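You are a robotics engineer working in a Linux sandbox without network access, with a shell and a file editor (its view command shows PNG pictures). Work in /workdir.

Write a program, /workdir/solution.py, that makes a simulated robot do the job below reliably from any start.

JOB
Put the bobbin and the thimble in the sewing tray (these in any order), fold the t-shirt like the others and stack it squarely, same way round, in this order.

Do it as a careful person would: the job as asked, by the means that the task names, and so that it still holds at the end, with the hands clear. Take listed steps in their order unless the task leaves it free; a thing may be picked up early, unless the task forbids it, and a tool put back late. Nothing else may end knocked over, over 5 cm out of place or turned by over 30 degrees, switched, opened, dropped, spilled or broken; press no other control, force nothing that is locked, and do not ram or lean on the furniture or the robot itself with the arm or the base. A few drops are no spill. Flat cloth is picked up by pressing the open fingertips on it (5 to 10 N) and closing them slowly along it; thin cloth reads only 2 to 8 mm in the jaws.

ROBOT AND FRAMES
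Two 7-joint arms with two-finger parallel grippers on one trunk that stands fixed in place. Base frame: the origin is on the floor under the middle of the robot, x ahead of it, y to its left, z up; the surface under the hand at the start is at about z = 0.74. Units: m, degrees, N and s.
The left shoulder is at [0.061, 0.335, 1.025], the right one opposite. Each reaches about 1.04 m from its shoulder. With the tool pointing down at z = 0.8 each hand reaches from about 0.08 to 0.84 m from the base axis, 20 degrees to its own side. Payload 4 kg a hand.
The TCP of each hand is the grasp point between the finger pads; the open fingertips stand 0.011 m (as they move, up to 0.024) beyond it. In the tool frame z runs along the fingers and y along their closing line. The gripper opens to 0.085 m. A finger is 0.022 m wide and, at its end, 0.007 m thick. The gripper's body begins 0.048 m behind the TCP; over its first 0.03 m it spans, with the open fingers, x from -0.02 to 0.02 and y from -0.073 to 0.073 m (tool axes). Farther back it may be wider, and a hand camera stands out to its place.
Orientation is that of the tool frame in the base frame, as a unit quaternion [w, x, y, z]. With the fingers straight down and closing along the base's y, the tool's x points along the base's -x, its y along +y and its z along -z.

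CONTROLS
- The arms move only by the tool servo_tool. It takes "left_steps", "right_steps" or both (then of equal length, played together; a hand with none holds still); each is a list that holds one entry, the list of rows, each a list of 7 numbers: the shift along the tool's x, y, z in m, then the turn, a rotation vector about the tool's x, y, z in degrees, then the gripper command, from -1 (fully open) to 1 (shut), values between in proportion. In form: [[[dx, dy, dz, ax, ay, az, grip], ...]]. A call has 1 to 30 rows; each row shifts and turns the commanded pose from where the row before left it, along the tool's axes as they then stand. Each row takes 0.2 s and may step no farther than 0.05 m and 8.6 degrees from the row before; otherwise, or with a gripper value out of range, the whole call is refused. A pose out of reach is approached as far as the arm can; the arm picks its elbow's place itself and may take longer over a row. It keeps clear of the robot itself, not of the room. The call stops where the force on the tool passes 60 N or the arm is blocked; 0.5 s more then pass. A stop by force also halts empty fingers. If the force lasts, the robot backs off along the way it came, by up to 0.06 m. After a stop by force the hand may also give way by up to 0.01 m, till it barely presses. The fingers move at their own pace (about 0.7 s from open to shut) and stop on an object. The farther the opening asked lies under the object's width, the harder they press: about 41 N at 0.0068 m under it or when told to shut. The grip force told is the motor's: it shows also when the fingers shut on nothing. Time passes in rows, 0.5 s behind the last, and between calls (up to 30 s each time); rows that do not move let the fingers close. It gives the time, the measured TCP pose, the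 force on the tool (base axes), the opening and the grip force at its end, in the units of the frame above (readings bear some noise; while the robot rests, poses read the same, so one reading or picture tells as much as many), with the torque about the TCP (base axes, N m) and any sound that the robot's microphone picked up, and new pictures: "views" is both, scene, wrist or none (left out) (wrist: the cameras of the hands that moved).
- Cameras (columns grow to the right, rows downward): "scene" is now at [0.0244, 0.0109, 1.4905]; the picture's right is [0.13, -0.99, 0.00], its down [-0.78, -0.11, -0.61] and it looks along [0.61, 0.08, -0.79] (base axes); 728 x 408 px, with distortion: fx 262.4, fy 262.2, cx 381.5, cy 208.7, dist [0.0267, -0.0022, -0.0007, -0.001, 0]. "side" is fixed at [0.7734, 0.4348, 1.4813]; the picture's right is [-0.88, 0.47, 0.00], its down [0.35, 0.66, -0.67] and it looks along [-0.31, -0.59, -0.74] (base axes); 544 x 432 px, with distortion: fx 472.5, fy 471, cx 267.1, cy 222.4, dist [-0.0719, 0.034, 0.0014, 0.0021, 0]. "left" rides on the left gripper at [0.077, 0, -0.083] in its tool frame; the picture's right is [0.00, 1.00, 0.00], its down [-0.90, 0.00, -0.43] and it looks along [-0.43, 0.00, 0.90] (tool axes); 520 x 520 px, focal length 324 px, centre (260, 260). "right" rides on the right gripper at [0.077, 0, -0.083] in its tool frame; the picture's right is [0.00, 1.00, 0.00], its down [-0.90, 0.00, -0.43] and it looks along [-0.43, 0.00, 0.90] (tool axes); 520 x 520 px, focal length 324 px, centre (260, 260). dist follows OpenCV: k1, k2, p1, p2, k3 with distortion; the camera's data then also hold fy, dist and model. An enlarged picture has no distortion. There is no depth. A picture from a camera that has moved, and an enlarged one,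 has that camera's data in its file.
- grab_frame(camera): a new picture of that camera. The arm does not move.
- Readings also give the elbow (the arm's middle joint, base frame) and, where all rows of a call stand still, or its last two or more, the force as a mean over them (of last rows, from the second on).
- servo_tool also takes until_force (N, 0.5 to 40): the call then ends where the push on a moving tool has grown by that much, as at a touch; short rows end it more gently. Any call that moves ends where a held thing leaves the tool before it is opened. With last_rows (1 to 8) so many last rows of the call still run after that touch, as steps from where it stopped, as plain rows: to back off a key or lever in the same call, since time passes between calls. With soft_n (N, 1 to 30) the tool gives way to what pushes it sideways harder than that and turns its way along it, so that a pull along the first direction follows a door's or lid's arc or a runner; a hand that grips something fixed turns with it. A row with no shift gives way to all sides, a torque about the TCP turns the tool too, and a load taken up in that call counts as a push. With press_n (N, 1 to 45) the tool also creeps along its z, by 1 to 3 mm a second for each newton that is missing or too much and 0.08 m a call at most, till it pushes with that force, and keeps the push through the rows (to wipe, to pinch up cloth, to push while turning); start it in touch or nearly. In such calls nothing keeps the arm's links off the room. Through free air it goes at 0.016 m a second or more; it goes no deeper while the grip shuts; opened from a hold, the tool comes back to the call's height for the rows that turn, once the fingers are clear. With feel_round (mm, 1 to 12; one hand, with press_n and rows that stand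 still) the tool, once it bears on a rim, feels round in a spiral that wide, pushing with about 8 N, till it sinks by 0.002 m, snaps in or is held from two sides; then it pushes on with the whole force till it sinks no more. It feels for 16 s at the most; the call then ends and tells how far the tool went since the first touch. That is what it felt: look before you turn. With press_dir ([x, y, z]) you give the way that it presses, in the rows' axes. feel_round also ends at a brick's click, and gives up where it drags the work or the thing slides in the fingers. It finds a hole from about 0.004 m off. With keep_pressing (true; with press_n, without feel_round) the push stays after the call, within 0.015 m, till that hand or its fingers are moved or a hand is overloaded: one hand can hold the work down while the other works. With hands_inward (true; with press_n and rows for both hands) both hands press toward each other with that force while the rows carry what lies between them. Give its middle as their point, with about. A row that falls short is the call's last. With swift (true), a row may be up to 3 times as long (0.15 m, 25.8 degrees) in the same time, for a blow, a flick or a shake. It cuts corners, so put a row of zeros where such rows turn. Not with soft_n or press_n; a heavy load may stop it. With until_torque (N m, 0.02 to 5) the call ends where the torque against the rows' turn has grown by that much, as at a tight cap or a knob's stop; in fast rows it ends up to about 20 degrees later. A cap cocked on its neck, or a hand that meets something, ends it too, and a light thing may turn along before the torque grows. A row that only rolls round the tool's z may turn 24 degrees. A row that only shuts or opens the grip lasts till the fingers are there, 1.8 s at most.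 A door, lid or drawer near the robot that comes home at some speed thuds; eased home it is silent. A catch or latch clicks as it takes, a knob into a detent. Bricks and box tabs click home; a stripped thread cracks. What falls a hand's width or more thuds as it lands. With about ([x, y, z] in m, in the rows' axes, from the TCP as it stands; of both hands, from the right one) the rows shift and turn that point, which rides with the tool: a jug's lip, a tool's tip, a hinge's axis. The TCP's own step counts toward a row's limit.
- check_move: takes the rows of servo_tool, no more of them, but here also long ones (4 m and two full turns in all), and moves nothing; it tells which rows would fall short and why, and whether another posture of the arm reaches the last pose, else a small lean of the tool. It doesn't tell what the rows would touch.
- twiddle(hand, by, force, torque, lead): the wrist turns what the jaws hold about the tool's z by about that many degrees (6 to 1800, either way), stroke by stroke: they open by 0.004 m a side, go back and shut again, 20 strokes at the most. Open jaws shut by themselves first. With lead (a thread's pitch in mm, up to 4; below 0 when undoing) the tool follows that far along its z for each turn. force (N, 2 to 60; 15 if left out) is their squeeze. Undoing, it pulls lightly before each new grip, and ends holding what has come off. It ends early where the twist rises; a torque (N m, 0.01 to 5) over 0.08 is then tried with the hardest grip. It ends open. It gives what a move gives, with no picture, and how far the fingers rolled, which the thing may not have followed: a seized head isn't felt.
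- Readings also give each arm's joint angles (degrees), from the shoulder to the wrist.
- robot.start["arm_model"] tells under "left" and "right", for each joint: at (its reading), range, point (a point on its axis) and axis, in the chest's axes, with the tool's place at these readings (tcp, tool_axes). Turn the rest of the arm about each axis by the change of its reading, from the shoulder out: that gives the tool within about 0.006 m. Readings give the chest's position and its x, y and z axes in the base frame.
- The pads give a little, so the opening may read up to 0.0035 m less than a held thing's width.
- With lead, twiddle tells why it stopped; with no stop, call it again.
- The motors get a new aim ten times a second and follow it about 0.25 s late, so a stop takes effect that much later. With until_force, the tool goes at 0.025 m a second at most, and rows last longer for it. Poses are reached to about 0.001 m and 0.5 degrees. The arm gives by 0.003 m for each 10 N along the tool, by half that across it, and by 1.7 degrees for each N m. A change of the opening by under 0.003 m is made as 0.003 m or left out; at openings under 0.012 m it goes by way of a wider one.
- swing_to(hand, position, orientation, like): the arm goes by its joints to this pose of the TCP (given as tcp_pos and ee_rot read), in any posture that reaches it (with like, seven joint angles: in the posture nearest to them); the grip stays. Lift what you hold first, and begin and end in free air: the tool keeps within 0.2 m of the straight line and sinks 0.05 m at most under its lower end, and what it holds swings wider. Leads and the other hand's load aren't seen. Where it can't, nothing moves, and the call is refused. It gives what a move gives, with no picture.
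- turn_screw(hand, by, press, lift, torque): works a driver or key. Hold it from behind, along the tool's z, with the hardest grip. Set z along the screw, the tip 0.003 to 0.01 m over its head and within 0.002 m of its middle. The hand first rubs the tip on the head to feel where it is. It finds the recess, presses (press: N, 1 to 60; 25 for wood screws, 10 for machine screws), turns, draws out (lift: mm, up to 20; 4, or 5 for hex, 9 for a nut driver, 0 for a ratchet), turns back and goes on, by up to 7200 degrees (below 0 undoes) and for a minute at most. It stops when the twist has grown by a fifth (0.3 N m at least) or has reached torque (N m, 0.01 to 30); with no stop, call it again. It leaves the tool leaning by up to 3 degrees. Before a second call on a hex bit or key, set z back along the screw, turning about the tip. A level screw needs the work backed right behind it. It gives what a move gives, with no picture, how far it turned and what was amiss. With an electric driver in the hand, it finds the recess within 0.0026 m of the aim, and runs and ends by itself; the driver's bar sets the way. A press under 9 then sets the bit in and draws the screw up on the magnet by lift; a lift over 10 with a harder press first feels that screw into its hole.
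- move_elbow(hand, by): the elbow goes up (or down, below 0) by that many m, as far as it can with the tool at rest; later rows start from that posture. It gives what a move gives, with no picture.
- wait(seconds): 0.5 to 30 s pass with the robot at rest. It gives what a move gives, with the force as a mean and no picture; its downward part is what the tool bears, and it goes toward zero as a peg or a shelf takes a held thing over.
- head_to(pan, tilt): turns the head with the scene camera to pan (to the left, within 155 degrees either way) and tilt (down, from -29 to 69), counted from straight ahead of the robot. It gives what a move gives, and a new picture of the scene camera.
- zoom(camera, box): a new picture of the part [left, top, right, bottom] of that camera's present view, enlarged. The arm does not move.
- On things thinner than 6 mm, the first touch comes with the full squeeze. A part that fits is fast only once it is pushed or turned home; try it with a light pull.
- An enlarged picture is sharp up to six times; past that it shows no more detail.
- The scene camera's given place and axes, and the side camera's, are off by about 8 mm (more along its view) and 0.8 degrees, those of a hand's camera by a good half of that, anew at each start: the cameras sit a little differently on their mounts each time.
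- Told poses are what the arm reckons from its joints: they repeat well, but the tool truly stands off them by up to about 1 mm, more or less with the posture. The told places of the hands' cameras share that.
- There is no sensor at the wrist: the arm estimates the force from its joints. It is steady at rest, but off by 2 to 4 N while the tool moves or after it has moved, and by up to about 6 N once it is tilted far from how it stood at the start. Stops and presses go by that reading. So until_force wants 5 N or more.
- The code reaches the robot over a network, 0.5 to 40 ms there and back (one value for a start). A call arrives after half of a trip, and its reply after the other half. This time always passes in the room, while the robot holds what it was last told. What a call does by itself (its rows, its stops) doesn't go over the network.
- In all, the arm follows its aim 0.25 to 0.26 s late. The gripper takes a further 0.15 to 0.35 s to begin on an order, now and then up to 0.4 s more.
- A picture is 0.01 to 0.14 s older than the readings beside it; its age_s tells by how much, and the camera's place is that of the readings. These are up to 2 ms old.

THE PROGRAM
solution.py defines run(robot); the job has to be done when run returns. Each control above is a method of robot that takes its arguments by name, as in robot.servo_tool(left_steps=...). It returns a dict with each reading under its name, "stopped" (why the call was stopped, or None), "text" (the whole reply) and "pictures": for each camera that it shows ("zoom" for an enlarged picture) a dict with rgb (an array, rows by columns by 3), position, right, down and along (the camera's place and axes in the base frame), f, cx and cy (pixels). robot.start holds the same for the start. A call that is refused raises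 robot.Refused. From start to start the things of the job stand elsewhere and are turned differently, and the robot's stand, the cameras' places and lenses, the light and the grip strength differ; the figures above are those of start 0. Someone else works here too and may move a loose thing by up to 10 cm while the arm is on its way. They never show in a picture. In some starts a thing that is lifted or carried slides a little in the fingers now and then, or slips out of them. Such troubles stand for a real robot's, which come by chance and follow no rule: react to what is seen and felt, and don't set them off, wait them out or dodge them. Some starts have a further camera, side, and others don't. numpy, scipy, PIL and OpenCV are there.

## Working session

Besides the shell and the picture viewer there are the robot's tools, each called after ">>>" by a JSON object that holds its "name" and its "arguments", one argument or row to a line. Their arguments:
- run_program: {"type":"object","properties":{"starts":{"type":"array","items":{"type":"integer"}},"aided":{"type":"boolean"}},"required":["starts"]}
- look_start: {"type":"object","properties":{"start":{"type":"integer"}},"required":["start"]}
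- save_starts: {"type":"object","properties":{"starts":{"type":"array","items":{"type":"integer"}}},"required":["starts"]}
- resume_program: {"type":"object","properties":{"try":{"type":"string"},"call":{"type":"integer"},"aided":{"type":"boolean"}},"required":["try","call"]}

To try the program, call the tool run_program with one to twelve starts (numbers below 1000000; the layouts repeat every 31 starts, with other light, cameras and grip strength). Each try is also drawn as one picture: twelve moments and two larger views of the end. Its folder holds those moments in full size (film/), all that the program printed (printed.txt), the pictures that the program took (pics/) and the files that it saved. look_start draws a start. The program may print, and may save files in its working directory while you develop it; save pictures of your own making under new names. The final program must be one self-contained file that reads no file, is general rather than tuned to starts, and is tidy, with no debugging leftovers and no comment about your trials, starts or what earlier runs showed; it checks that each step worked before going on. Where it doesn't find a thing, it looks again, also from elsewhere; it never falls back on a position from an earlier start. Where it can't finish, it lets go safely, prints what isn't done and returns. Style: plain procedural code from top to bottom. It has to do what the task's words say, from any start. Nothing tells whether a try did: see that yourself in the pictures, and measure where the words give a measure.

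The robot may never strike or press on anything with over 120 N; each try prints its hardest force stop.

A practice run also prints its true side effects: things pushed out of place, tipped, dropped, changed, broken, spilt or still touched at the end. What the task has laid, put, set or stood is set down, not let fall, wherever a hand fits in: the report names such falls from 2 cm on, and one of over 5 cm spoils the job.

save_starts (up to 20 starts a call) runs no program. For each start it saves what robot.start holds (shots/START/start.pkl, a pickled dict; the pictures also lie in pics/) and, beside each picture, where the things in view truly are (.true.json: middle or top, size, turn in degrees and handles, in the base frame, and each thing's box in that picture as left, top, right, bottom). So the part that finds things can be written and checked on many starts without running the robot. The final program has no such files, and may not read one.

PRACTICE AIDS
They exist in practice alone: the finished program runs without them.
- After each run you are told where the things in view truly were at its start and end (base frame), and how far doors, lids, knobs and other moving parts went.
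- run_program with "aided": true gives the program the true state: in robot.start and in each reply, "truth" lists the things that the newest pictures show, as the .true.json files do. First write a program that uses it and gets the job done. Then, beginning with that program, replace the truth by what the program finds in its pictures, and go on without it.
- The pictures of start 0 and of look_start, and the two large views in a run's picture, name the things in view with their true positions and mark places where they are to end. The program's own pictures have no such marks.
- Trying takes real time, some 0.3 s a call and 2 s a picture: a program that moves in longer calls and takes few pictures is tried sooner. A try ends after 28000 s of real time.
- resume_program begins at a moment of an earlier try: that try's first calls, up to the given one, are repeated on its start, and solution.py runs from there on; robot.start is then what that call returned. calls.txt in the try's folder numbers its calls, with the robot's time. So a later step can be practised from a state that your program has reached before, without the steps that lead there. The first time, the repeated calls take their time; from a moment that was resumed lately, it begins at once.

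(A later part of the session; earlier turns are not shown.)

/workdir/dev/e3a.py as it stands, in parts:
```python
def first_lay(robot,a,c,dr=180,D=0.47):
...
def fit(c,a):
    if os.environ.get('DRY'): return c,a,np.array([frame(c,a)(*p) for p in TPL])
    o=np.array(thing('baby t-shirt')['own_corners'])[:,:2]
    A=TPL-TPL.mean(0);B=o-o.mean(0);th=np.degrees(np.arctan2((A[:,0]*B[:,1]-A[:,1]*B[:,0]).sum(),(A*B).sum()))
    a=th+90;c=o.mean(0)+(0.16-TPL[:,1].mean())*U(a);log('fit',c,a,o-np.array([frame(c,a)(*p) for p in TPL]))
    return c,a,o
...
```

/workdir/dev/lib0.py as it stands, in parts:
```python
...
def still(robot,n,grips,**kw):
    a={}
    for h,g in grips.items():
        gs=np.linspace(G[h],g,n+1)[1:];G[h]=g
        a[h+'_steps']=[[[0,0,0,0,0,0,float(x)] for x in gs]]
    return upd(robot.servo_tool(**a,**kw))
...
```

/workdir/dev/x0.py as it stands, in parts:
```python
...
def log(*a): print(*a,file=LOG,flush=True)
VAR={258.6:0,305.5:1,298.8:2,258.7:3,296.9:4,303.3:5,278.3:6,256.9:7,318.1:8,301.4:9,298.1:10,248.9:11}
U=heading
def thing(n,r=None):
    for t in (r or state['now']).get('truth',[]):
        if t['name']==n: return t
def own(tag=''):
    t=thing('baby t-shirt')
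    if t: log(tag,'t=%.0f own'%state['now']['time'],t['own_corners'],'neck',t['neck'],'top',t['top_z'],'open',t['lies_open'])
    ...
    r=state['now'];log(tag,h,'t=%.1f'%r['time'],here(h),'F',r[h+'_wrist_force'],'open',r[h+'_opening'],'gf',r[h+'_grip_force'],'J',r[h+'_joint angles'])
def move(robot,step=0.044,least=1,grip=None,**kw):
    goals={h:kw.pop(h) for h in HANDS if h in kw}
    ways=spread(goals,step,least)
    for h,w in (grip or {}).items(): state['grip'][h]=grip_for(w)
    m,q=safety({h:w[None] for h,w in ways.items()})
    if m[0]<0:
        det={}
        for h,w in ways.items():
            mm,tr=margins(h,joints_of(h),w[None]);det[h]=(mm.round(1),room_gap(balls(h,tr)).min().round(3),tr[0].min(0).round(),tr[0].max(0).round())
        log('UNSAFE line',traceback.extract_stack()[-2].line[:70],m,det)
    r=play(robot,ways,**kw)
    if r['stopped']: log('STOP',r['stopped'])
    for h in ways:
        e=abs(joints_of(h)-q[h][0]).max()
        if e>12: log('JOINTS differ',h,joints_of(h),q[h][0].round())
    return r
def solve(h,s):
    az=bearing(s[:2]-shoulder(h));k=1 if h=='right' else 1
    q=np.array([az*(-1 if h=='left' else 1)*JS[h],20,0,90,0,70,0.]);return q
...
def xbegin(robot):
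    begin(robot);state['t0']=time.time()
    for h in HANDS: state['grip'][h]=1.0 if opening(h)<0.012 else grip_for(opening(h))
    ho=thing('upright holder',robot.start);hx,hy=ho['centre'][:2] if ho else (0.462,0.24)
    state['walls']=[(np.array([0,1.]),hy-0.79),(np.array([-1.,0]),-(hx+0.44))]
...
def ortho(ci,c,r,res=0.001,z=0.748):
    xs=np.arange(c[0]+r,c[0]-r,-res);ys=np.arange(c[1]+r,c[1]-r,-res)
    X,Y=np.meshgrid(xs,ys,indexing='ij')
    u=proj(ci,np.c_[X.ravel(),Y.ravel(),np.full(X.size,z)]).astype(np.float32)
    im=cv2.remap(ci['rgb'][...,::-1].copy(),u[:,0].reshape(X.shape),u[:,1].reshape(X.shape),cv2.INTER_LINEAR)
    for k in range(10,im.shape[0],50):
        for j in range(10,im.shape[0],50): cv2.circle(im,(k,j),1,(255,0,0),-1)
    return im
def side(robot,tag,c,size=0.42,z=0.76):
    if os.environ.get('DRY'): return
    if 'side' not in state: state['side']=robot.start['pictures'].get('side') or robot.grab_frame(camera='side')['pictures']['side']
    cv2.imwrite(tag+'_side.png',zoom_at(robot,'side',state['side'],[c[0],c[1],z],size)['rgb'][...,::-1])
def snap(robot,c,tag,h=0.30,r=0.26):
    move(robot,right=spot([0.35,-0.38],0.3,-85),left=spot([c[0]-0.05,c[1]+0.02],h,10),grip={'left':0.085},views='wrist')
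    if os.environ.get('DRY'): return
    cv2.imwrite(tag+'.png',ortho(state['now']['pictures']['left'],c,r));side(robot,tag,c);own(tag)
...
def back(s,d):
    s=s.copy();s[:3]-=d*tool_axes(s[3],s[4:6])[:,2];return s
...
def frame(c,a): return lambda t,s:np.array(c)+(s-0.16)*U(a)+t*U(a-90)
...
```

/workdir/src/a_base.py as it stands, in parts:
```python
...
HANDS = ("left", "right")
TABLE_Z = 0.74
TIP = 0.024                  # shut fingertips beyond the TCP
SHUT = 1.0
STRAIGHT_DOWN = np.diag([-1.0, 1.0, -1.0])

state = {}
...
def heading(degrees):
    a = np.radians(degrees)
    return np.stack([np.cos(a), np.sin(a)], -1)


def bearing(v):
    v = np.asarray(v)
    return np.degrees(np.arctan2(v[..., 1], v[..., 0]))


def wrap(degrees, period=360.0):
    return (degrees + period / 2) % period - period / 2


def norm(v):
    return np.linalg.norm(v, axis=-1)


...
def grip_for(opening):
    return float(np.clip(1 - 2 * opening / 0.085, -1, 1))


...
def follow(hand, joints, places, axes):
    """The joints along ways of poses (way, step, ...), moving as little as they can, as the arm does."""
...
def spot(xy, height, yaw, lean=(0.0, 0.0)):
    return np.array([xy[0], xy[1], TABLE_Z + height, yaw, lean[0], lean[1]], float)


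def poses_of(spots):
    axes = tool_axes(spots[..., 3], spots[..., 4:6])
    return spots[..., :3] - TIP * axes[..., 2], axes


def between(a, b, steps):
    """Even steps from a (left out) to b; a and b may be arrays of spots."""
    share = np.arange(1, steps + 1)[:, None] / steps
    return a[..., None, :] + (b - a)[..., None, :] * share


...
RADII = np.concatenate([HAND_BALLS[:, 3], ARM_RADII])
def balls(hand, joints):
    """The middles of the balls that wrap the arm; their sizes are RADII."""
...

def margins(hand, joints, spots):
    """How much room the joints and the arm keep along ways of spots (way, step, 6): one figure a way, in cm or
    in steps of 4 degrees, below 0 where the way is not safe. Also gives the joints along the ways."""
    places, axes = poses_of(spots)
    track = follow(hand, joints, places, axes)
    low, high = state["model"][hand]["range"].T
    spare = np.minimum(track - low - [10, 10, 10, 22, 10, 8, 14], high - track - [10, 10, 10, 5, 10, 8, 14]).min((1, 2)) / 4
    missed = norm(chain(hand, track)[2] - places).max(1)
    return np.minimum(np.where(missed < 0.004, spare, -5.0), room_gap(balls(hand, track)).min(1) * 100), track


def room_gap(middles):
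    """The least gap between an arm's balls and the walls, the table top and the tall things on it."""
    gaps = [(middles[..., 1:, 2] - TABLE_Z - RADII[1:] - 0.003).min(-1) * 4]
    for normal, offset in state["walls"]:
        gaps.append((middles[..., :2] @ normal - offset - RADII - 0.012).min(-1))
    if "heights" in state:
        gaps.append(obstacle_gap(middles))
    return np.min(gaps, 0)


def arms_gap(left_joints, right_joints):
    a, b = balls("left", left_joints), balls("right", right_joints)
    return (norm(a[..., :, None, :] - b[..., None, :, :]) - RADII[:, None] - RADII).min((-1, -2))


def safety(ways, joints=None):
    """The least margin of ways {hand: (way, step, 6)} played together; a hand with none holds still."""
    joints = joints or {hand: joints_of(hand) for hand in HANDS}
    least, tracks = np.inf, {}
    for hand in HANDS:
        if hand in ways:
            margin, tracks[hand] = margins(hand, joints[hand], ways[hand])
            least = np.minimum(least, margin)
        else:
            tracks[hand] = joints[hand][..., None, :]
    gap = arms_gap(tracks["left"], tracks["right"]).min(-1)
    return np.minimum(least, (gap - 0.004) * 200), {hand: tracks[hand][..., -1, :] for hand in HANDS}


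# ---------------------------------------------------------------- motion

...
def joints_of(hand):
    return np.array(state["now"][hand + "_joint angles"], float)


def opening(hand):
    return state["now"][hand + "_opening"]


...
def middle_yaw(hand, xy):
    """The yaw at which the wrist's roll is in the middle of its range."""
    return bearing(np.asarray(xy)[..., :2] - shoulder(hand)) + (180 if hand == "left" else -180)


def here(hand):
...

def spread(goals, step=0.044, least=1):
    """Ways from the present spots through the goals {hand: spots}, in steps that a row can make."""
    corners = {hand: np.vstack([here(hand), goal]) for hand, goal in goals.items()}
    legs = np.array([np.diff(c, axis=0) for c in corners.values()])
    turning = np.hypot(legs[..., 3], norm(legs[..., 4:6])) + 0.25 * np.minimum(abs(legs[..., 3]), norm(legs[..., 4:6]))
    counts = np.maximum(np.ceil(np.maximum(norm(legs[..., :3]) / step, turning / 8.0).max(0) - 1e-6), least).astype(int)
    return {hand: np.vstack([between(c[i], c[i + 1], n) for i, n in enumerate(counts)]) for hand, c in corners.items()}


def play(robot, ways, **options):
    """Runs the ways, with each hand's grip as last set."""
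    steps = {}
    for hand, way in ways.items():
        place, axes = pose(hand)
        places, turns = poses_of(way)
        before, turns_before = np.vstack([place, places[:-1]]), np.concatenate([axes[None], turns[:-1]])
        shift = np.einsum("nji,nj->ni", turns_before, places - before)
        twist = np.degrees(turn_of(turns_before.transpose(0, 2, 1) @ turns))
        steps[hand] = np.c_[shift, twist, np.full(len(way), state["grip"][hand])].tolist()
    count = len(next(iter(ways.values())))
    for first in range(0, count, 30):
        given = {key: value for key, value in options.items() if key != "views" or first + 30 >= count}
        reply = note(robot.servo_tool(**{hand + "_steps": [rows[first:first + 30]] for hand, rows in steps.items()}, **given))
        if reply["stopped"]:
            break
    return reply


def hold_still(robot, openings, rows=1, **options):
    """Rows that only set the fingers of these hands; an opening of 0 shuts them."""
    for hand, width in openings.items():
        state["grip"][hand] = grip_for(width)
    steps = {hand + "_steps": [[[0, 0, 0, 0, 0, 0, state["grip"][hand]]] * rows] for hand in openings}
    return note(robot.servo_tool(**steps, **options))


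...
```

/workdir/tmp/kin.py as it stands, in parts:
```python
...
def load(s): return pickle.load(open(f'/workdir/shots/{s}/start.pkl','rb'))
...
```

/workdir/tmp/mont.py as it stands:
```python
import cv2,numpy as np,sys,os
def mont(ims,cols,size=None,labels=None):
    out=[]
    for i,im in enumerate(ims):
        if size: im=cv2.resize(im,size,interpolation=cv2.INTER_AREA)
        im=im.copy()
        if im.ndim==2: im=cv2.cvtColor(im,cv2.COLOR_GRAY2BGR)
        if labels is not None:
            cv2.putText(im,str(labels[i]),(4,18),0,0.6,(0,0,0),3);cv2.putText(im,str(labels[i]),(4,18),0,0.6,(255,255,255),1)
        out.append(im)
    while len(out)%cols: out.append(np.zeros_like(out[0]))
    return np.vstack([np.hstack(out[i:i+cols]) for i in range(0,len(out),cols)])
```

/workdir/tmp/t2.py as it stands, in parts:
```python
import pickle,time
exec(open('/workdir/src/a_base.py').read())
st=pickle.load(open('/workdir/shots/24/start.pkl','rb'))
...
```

```bash
cd /workdir; python3 - <<'E'
s=open('src/a_base.py').read()
i=s.index('def margins(');j=s.index('def room_gap(')
s=s[:i]+'''def margins(hand, joints, spots):
    """The room kept along ways of spots (way, step, 6) by the reach, each joint and the arm's bulk, in cm or in
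    steps of 4 degrees, below 0 where the way is not safe. Also gives the joints along the ways."""
    places, axes = poses_of(spots)
    stretch = places - WRIST * axes[..., 2] - state["chest"] - state["model"][hand]["point"][1]
    length = norm(stretch)[..., None]
    track = follow(hand, joints, places - stretch * np.maximum(1 - ARM_REACH / length, 0), axes)
    low, high = state["model"][hand]["range"].T
    spare = np.minimum(track - low - [10, 10, 10, 0, 10, 8, 12], high - track - [10, 10, 10, 3, 10, 8, 12]) / 4
    return np.concatenate([(ARM_REACH - length) * 100, spare, room_gap(balls(hand, track)) * 100], -1), track


'''+s[j:]
i=s.index('def room_gap(');j=s.index('def arms_gap(')
s=s[:i]+'''def room_gap(middles):
    """The least gaps between an arm's balls and the table top, the walls and the tall things on the table."""
    gaps = [(middles[..., 1:, 2] - TABLE_Z - RADII[1:]).min(-1) * 4]
    for normal, offset in state["walls"]:
        gaps.append((middles[..., :2] @ normal - offset - RADII - 0.01).min(-1))
    if "heights" in state:
        gaps.append(obstacle_gap(middles))
    return np.stack(gaps, -1)


'''+s[j:]
i=s.index('def safety(');j=s.index('# ---------------------------------------------------------------- motion')
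s=s[:i]+'''def safety(ways, joints):
    """All margins (way, figure) of ways {hand: (way, step, 6)} played together from these joints; a hand with none
    holds still. Also gives the joints at the ends."""
    figures, tracks = [], {}
    for hand in HANDS:
        if hand in ways:
            margin, tracks[hand] = margins(hand, joints[hand], ways[hand])
            figures.append(margin)
        else:
            tracks[hand] = joints[hand][None, None]
    figures.append(arms_gap(tracks["left"], tracks["right"])[..., None] * 100)
    figures = np.concatenate(figures, -1)
    return figures.reshape(len(figures), -1), {hand: tracks[hand][:, -1] for hand in HANDS}


def legs_of(corners, step, angle):
    """Into how many steps each leg between the corners (hand, corner, 6) has to be cut."""
    legs = np.diff(corners, axis=1)
    roll, tip = abs(legs[..., 3]), norm(legs[..., 4:6])
    turning = np.hypot(roll, tip) + 0.25 * np.minimum(roll, tip)
    return np.maximum(np.ceil(np.maximum(norm(legs[..., :3]) / step, turning / angle).max(0) - 1e-6), 1).astype(int)


def cut(corners, counts):
    return np.concatenate([between(corners[..., i, :], corners[..., i + 1, :], n) for i, n in enumerate(counts)], -2)


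def bend(keys, slack, starts=None, joints=None):
    """Bends the key spots {hand: (key, 6)} as little as it takes to make the way through them safe. slack (key, 3)
    tells how readily each gives, in degrees: in yaw, in lean across the closing line and in lean along it.
    Gives the cost, the bent keys and the joints at the end."""
    hands = list(keys)
    joints = joints or {hand: joints_of(hand) for hand in HANDS}
    corners = np.array([np.vstack([starts[hand] if starts else here(hand), keys[hand]]) for hand in hands])
    counts = legs_of(corners, 0.11, 26.0)
    shape = (len(hands), corners.shape[1] - 1, 3)
    slack = np.broadcast_to(slack, shape)

    def trial(changes):
        given = changes.reshape((-1,) + shape) * slack
        bent = np.repeat(corners[None], len(given), 0)
        bent[:, :, 1:, 3] += given[..., 0]
        yaw = bent[:, :, 1:, 3]
        bent[:, :, 1:, 4:6] += given[..., 1:2] * heading(yaw) + given[..., 2:3] * heading(yaw + 90)
        ways = cut(bent, counts)
        figures, ends = safety({hand: ways[:, i] for i, hand in enumerate(hands)}, joints)
        return np.concatenate([changes, 2.5 * np.minimum(figures - 0.8, 0)], 1), figures.min(1), bent, ends

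    size = int(np.prod(shape))
    changes, shares = np.zeros(size), np.array([0, 0.1, 0.25, 0.5, 0.75, 1.0])[:, None]
    misses, least, bent, ends = trial(changes[None])
    best = 0
    for _ in range(12 if misses.any() else 0):
        probes = trial(changes + np.vstack([np.zeros(size), 0.02 * np.eye(size)]))[0]
        step = np.linalg.lstsq((probes[1:] - probes[0]).T / 0.02, -probes[0], rcond=None)[0]
        step *= min(1.0, 35 / max(abs(step * slack.ravel()).max(), 1e-9))
        misses, least, bent, ends = trial(changes + shares * step)
        costs = (misses ** 2).sum(1)
        best = int(np.argmin(costs))
        changes = changes + shares[best] * step
        if costs[best] > 0.98 * costs[0]:
            break
    cost = (misses[best] ** 2).sum() + (1000 if least[best] < 0 else 0)
    return cost, dict(zip(hands, bent[best, :, 1:])), {hand: ends[hand][min(best, len(ends[hand]) - 1)] for hand in HANDS}


'''+s[j:]
i=s.index('def spread(');j=s.index('def play(')
s=s[:i]+'''def spread(goals, step=0.044):
    """Ways from the present spots through the goals {hand: spots}, in steps that a row can make."""
    corners = np.array([np.vstack([here(hand), goal]) for hand, goal in goals.items()])
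    return dict(zip(goals, cut(corners, legs_of(corners, step, 8.0))))


'''+s[j:]
s=s.replace('SHUT = 1.0\n','WRIST = 0.31                 # wrist joint behind the TCP\nARM_REACH = 0.729            # from the shoulder to the wrist joint\n')
open('src/a_base.py','w').write(s)
s=open('dev/x0.py').read()
i=s.index('def move(');j=s.index('def solve(')
s=s[:i]+'''def move(robot,step=0.044,grip=None,**kw):
    goals={h:kw.pop(h) for h in HANDS if h in kw}
    ways=spread(goals,step)
    for h,w in (grip or {}).items(): state['grip'][h]=grip_for(w)
    m,q=safety({h:w[None] for h,w in ways.items()},{h:joints_of(h) for h in HANDS})
    if m.min()<0:
        mm=m.reshape(len(next(iter(ways.values()))),-1).min(0)
        log('UNSAFE line',traceback.extract_stack()[-2].line[:60],list(ways),[(int(i),round(float(mm[i]),1)) for i in np.nonzero(mm<0)[0]])
    r=play(robot,ways,**kw)
    if r['stopped']: log('STOP',r['stopped'])
    for h in ways:
        e=abs(joints_of(h)-q[h][0]).max()
        if e>12: log('JOINTS differ',h,joints_of(h),q[h][0].round())
    return r
'''+s[j:]
s+='''
def best_flip(keys,slack,tag=''):
    import itertools
    res=[];t0=time.time()
    opts=[]
    for h,k in keys.items():
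        k=np.array(k);dev=k[:,3]-middle_yaw(h,k)
        opts.append([f for f in range(-720,721,180) if abs(dev+f).max()<195] or [0])
    for fl in itertools.product(*opts):
        ks={h:np.array(k)+[0,0,0,f,0,0] for (h,k),f in zip(keys.items(),fl)}
        res.append(bend(ks,slack))
    r=min(res,key=lambda r:r[0])
    log('plan',tag,[round(x[0],1) for x in res],'%.1fs'%(time.time()-t0))
    for h in keys: log('  ',h,' '.join('(%.0f,%.0f,%.0f)'%tuple(k[3:]) for k in r[1][h]))
    return r[1]
def part(K,i,j=None): return {h:k[i:j] for h,k in K.items()}
def grab(robot,hs,w,force=7):
    hold_still(robot,{h:w for h in hs},2,press_n=force)
    hold_still(robot,{h:0 for h in hs},press_n=force)
    log('closed',[(h,opening(h),state['now'][h+'_grip_force'],here(h)[2].round(4)) for h in hs])
def withdraw(robot,hs,w=0.022,d=0.05):
    hold_still(robot,{h:w for h in hs})
    move(robot,step=0.025,**{h:[back(here(h),d),back(here(h),d)+[0,0,0.05,0,0,0]] for h in hs})
'''
open('dev/x0.py','w').write(s)
E
cat > dev/e4.py <<'E'
FREE=(60,30,30);PIN=(10,15,1.5);MID=(25,25,25);END=(15,20,15)
def side_fold(robot,c,a,o,sg,ts,th,hk,t1,z1,w=0.022,add=0.01):
    F=frame(c,a);tin=-sg*U(a-90)
    tip,cor=(o[2],o[1]) if sg<0 else (o[3],o[0])
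    K={}
    for h,p,e,z in(('left',tip+0.014*tin,F(sg*ts,0.24),z1),('right',cor+0.012*tin+0.012*U(a),F(sg*th,0.012),0.008)):
        L=norm(e-p);top=hk*L/2+add;t=t1 if h=='left' else t1*0.7
        K[h]=[spot(p,0.07,a),spot(p,0.005,a),spot(p+(e-p)*0.2,top*0.75,a,-0.0*t*tin),spot(p+(e-p)*0.5,top+0.004,a,-0.4*t*tin),spot(p+(e-p)*0.85,top*0.6+z,a,-0.8*t*tin),spot(e,z,a,-t*tin)]
    K=best_flip(K,np.array([FREE,PIN,MID,MID,MID,END]),'side')
    move(robot,grip={h:w for h in K},**part(K,0,2));grab(robot,HANDS,w)
    move(robot,step=0.02,**part(K,2));withdraw(robot,HANDS,0.02,0.035)
def strip(c,a):
    if os.environ.get('DRY'): return c,a
    t=thing('baby t-shirt');o=np.array(t['own_corners'])[:,:2];n=np.array(t['neck'][:2]);m=(o[0]+o[1])/2
    log('corners',t['corners'])
    a=bearing(n-m);return (n+m)/2+0.003*U(a),a
def cross(robot,c,a,s0,s1,z1,t=0.055,w=0.026,t1=35):
    F=frame(c,a);K={};d=U(a)*np.sign(s1-s0)
    for h,sg in(('left',1),('right',-1)):
        p,e=F(sg*t,s0),F(sg*t,s1);top=0.115;y=a-90
        K[h]=[spot(p,0.09,y),spot(p,0.005,y),spot(p+(e-p)*0.2,top*0.62,y),spot(p+(e-p)*0.5,top,y,-0.3*t1*d),spot(p+(e-p)*0.82,top*0.55+z1,y,-0.8*t1*d),spot(e,z1,y,-t1*d)]
    K=best_flip(K,np.array([FREE,PIN,MID,MID,MID,END]),'cross')
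    move(robot,grip={h:w for h in K},**part(K,0,2));grab(robot,HANDS,w)
    move(robot,step=0.025,**part(K,2));side(robot,'h3',c);withdraw(robot,HANDS,0.022,0.04)
def carry(robot,c,a,s0,t,dyaw,w,force,L,pile,pa,kind):
    F=frame(c,a);K={};inw=-U(a)*np.sign(s0-0.16);u=U(pa);v=U(pa+90)
    rot=wrap(pa-(a+180))
    for h,sg in(('left',1),('right',-1)):
        p=F(sg*t,s0);y=a-90+sg*dyaw*np.sign(s0-0.16);m=F(0,s0)+inw*min(L*0.7,0.2)
        q=lambda along,z,lean=0:spot(pile+along*u+sg*t*v,0.04+z,y+rot,-lean*u)
        k=[spot(p,0.09,y),spot(p,0.005,y),spot(p+inw*L*0.2,L*0.5,y),spot(m+sg*t*U(a-90),L+0.02,y)]
        first=pile+(0.075 if kind=='Z' else -0.085)*u
        for f in(0.33,0.66): k.append(spot(m+(first-m)*f+sg*t*U(a-90+rot*f),L+0.07,y+rot*f))
        if kind=='Z': k+=[q(0.085,L+0.02),q(0.06,L-0.03),q(-0.075,L-0.155),q(0.01,0.085,15),q(0.068,0.022,30)]
        else: k+=[q(-0.09,L+0.025),q(-0.075,L-0.012),q(-0.025,L*0.68,10),q(0.03,L*0.38,20),q(0.068,0.022,30)]
        K[h]=k
    K=best_flip(K,np.array([FREE,PIN,MID,MID,MID,MID,MID,MID,MID,MID,END]),'carry')
    move(robot,grip={h:w for h in K},**part(K,0,2));grab(robot,HANDS,w,force)
    move(robot,step=0.03,**part(K,2,4));side(robot,'h4',(here('left')+here('right'))/2,0.42,0.76+L/2)
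    move(robot,step=0.03,**part(K,4,7));side(robot,'h5',(here('left')+here('right'))/2,0.42,0.8+L/2)
    log('held',[opening(h) for h in HANDS])
    move(robot,step=0.02,**part(K,7));side(robot,'h6',pile,0.35);withdraw(robot,HANDS,0.025,0.05)
def experiment(robot):
    xbegin(robot)
    v=VAR[robot.start['pictures']['scene']['f']]
    log('variant',v)
    a=80;c=np.array([0.46,-0.14])
    first_lay(robot,a,c)
    c,a,o=fit(c,a);F=frame(c,a)
    ts=[-0.014,-0.025,-0.035,-0.014,-0.025,-0.014,-0.025,0.0][v]
    t1=[45,45,45,30,45,45,30,45][v]
    hk=[0.3,0.3,0.3,0.3,0.5,0.5,0.5,0.3][v]
    side_fold(robot,c,a,o,-1,ts,0.052,hk,t1,0.011)
    side_fold(robot,c,a,o,1,ts,0.052,hk,t1,0.016)
    snap(robot,c,'s2')
    c,a=strip(c,a)
    pile=np.array([0.621,-0.421]);pa=5
    mode='444411 54'.replace(' ','')[v]
    if mode=='4': cross(robot,c,a,0.014,0.285,0.016);snap(robot,c,'s3')
    if mode=='5': cross(robot,c,a,0.288,0.02,0.018);snap(robot,c,'s3')
    s0,t,dyaw,w,force=[(0.295,0.055,0,0.04,7),(0.285,0.055,0,0.03,10),(0.285,0.065,90,0.04,8),(0.29,0.06,45,0.05,8),(0.288,0.055,0,0.03,7),(0.285,0.06,90,0.04,7),(0.015,0.055,0,0.04,8),(0.29,0.055,0,0.055,8)][v]
    carry(robot,c,a,s0,t,dyaw,w,force,0.29 if mode=='1' else 0.15,pile,pa,'Z' if mode=='1' else 'U')
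    move(robot,left=spot([0.45,0.1],0.3,90))
    move(robot,right=spot(pile-[0.08,-0.03],0.28,-25),grip={'right':0.085},views='wrist')
    if not os.environ.get('DRY'): cv2.imwrite('s4.png',ortho(state['now']['pictures']['right'],pile,0.16,0.0007,0.79))
    side(robot,'s4',pile,0.3);own('end')
E
cat src/a_base.py dev/x0.py dev/e3a.py dev/e4.py > solution.py; time python3 tmp/dry.py 24 117 148 2>&1 | grep -v closed
```

```text
variant 0
home right [ -0.   8.  -0.  98.   0.  74. 105.] [ -0.5   8.   -0.3  98.3   0.   73.7 105.2]
home left [ 30.  20.   0.  82.  -0.  78. 140.] [ 30.5  20.2   0.2  81.9  -0.1  77.8 139.7]
plan side [np.float64(1.1), np.float64(1.1), np.float64(2.1), np.float64(2.1)] 1.0s
   left (83,3,1) (80,0,0) (80,1,-2) (80,-18,0) (82,-32,8) (79,-32,-3)
   right (-100,0,0) (-100,0,0) (-100,0,0) (-100,-12,2) (-100,-25,4) (-100,-31,5)
UNSAFE line  ['left', 'right'] [(6, -0.0)]
UNSAFE line  ['left', 'right'] [(0, -0.6), (6, -1.0)]
plan side [np.float64(0.9), np.float64(0.2), np.float64(2.7), np.float64(2.7)] 2.5s
   left (80,6,-5) (80,-1,-5) (80,0,0) (80,18,-3) (80,35,-6) (80,44,-8)
   right (-100,0,0) (-100,0,0) (-100,0,0) (-100,12,-2) (-100,25,-4) (-100,28,-7)
UNSAFE line  ['left', 'right'] [(0, -0.3)]
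plan cross [np.float64(1289.0), np.float64(1314.7), np.float64(1189.2), np.float64(1284.3)] 1.8s
   left (175,14,-0) (160,5,-4) (167,-13,-13) (170,-2,-10) (170,-6,-28) (170,-8,-34)
   right (-208,17,39) (-220,9,-7) (-204,-1,-2) (-190,-1,-11) (-190,-4,-27) (-190,-8,-35)
UNSAFE line  ['left', 'right'] [(15, -0.3), (22, -1.9)]
UNSAFE line  ['left', 'right'] [(22, -5.3)]
UNSAFE line  ['left', 'right'] [(22, -3.2)]
UNSAFE line  ['left', 'right'] [(22, -4.0)]
plan carry [np.float64(1162.9), np.float64(1295.2)] 2.7s
   left (-10,-5,-5) (-10,-6,1) (-14,-7,-8) (-14,-13,-2) (21,-3,-12) (59,6,-17) (98,11,-26) (98,17,-22) (95,14,-29) (95,15,-35) (106,12,-46)
   right (-200,13,8) (-190,6,-1) (-194,7,9) (-195,7,8) (-158,2,14) (-125,-3,13) (-92,-9,-11) (-89,-10,-11) (-86,-10,-8) (-84,-19,-6) (-84,-14,-9)
UNSAFE line  ['left', 'right'] [(22, -2.8)]
UNSAFE line  ['left', 'right'] [(22, -2.2)]
UNSAFE line  ['left', 'right'] [(22, -0.5)]
held [0.011, 0.011]
UNSAFE line  ['left', 'right'] [(11, -3.0)]
JOINTS differ right [ -4.9  69.9  34.6   4.8 -20.7 115.6 110.6] [ -2.  67.  30.  19. -16. 108. 111.]
UNSAFE line  ['right'] [(7, -2.1)]
end t=98 own [[0.618, -0.208, 0.775], [0.469, -0.236, 0.742], [0.524, -0.078, 0.741], [0.634, -0.188, 0.767]] neck [0.628, -0.203, 0.742] top 0.81 open 0.25
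end 98.2 real 9.362364768981934
variant 3
home right [ -0.   8.  -0.  98.   0.  74. 105.] [ -0.4   7.9  -0.3  98.3   0.   73.7 105.1]
home left [ 30.  20.   0.  82.  -0.  78. 140.] [ 30.5  20.2   0.2  82.   -0.1  77.8 139.7]
plan side [np.float64(0.0), np.float64(0.0), np.float64(0.1), np.float64(0.1)] 0.7s
   left (80,0,0) (80,0,0) (80,0,0) (80,-12,2) (80,-24,4) (80,-29,4)
   right (-100,0,0) (-100,0,0) (-100,0,0) (-100,-8,1) (-100,-17,3) (-100,-21,4)
UNSAFE line  ['left', 'right'] [(0, -1.3), (6, -1.2)]
JOINTS differ left [ 34.5  80.9   0.1   3.5 -14.6 121.1  60.8] [ 35.  75.  -0.  16. -14. 114.  63.]
plan side [np.float64(0.9), np.float64(0.2), np.float64(0.9), np.float64(0.9)] 2.0s
   left (80,6,-4) (80,-1,-5) (80,0,0) (80,12,-2) (80,24,-4) (80,30,-5)
   right (-100,0,0) (-100,0,0) (-100,0,0) (-100,8,-1) (-100,17,-3) (-100,21,-4)
UNSAFE line  ['left', 'right'] [(0, -0.3)]
plan cross [np.float64(1208.9), np.float64(1320.0), np.float64(1327.1), np.float64(1101.7)] 1.1s
   left (179,-5,-10) (168,9,-2) (168,-5,-6) (170,-6,-10) (168,-16,-30) (170,-17,-33)
   right (-11,13,-25) (-11,12,-2) (-12,17,2) (-10,7,1) (-12,4,-25) (-10,5,-36)
UNSAFE line  ['left', 'right'] [(0, -1.4), (22, -2.5)]
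JOINTS differ right [  9.   32.1  -7.9 140.5 107.7   9.8  46.7] [ 19.  31.   6. 140. 104.   2.  50.]
UNSAFE line  ['left', 'right'] [(22, -2.2)]
plan carry [np.float64(1032.6)] 1.0s
   left (21,-10,-11) (38,-7,-6) (36,-9,-5) (36,-11,-2) (67,-2,-11) (103,7,-16) (140,13,-25) (140,16,-23) (140,13,-28) (140,14,-34) (140,16,-39)
   right (-234,7,8) (-237,10,-15) (-243,8,5) (-244,-1,16) (-206,0,9) (-169,-1,8) (-131,1,-9) (-131,0,-7) (-131,-10,-5) (-130,-18,-4) (-132,-11,-2)
UNSAFE line  ['left', 'right'] [(22, -0.8)]
UNSAFE line  ['left', 'right'] [(22, -0.0)]
held [0.011, 0.011]
UNSAFE line  ['left', 'right'] [(11, -2.2)]
end t=99 own [[0.618, -0.208, 0.775], [0.469, -0.237, 0.742], [0.524, -0.078, 0.741], [0.634, -0.188, 0.767]] neck [0.628, -0.203, 0.742] top 0.81 open 0.25
end 99.00000000000001 real 5.911238193511963
variant 4
home right [ -0.   8.  -0.  98.   0.  74. 105.] [ -0.5   7.9  -0.3  98.3   0.   73.8 105.2]
home left [ 30.  20.   0.  82.  -0.  78. 140.] [ 30.5  20.2   0.2  81.9  -0.1  77.9 139.7]
plan side [np.float64(1.3), np.float64(1.3), np.float64(2.0), np.float64(2.0)] 1.1s
   left (80,-0,-0) (80,-0,-0) (80,0,0) (80,-14,1) (79,-33,4) (80,-33,-7)
   right (-100,0,0) (-100,0,0) (-100,0,0) (-100,-12,2) (-100,-25,4) (-100,-31,5)
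UNSAFE line  ['left', 'right'] [(0, -0.6), (6, -0.8)]
plan side [np.float64(2.3), np.float64(1005.8), np.float64(0.9), np.float64(1022.3)] 1.9s
   left (254,21,-13) (261,-1,-4) (260,0,0) (260,18,-3) (260,35,-6) (260,44,-8)
   right (-280,-0,0) (-280,0,0) (-280,0,0) (-280,12,-2) (-280,25,-4) (-280,29,-8)
UNSAFE line  ['left', 'right'] [(0, -0.2), (6, -0.4)]
UNSAFE line  ['left', 'right'] [(16, -3.9), (18, -30.7)]
plan carry [np.float64(7615.5), np.float64(7234.8)] 4.1s
   left (141,-23,-79) (171,12,-2) (170,14,-34) (166,-13,-26) (202,-26,-62) (235,6,-47) (272,25,-47) (279,36,-31) (281,13,-22) (273,12,-33) (288,12,-43)
   right (-130,15,-73) (-96,3,-5) (-91,32,-61) (-135,-12,-49) (-146,0,-34) (-51,-9,-23) (-64,4,-23) (-80,-2,-22) (-70,-31,-19) (-74,-20,-17) (-81,-15,-21)
UNSAFE line  ['left', 'right'] [(16, -3.6), (17, -3.2), (18, -28.1), (22, -5.9)]
UNSAFE line  ['left', 'right'] [(16, -2.7), (17, -4.6), (18, -1.3), (22, -5.8)]
UNSAFE line  ['left', 'right'] [(0, -0.8), (11, -0.1), (17, -4.2), (18, -33.5), (22, -9.0)]
JOINTS differ left [  41.7   67.7   28.5    1.9  -47.8   60.8 -131.1] [  45.   62.   29.   17.  -51.   55. -123.]
held [0.011, 0.011]
UNSAFE line  ['left', 'right'] [(0, -0.4), (17, -3.7), (18, -31.9), (20, -1.0), (22, -0.8)]
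UNSAFE line  ['left', 'right'] [(11, -2.3), (17, -1.3), (18, -28.2)]
JOINTS differ right [   1.5   78.3  -58.5   -3.2  -96.9 -116.1  288.4] [  -6.   74.  -59.   17. -104. -114.  276.]
UNSAFE line  ['right'] [(4, -19.6), (6, -6.3), (7, -58.9)]
end t=118 own [[0.618, -0.208, 0.775], [0.469, -0.236, 0.742], [0.524, -0.078, 0.741], [0.634, -0.188, 0.767]] neck [0.628, -0.203, 0.742] top 0.81 open 0.25
end 117.70000000000002 real 8.403772592544556
real	0m24.528s
user	0m32.385s
sys	0m0.639s
```

```bash
cd /workdir; cat > tmp/t4.py <<'E'
import sys;sys.path.insert(0,'tmp')
import kin,numpy as np,cv2
from mont import mont
ims=[];L=[int(x) for x in sys.argv[1:]]
for s in L:
    st=kin.load(s);box=(0.15,1.1,-0.8,0.7);res=0.003
    im=kin.ortho(st['pictures']['scene'],*box,res)
    if 'side' in st['pictures']:
        b=kin.ortho(st['pictures']['side'],*box,res);m=(b.sum(2)>0)&((im.sum(2)==0)|(im.max(2)<70));im[m]=b[m]
    P=lambda x,y:(int((box[3]-y)/res),int((box[1]-x)/res))
    for r in(0.72,0.89,1.02): cv2.circle(im,P(0.06,0.335),int(r/res),(0,255,0),1)
    for r in(0.3,0.72): cv2.circle(im,P(0.06,-0.335),int(r/res),(255,0,0),1)
    ims.append(im)
cv2.imwrite('tmp/a.png',mont(ims,3,None,[str(s) for s in L]))
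E
python3 tmp/t4.py 0 6 8 10 13 14 15 16 23 28 30 2
```

```text
(no output)
```

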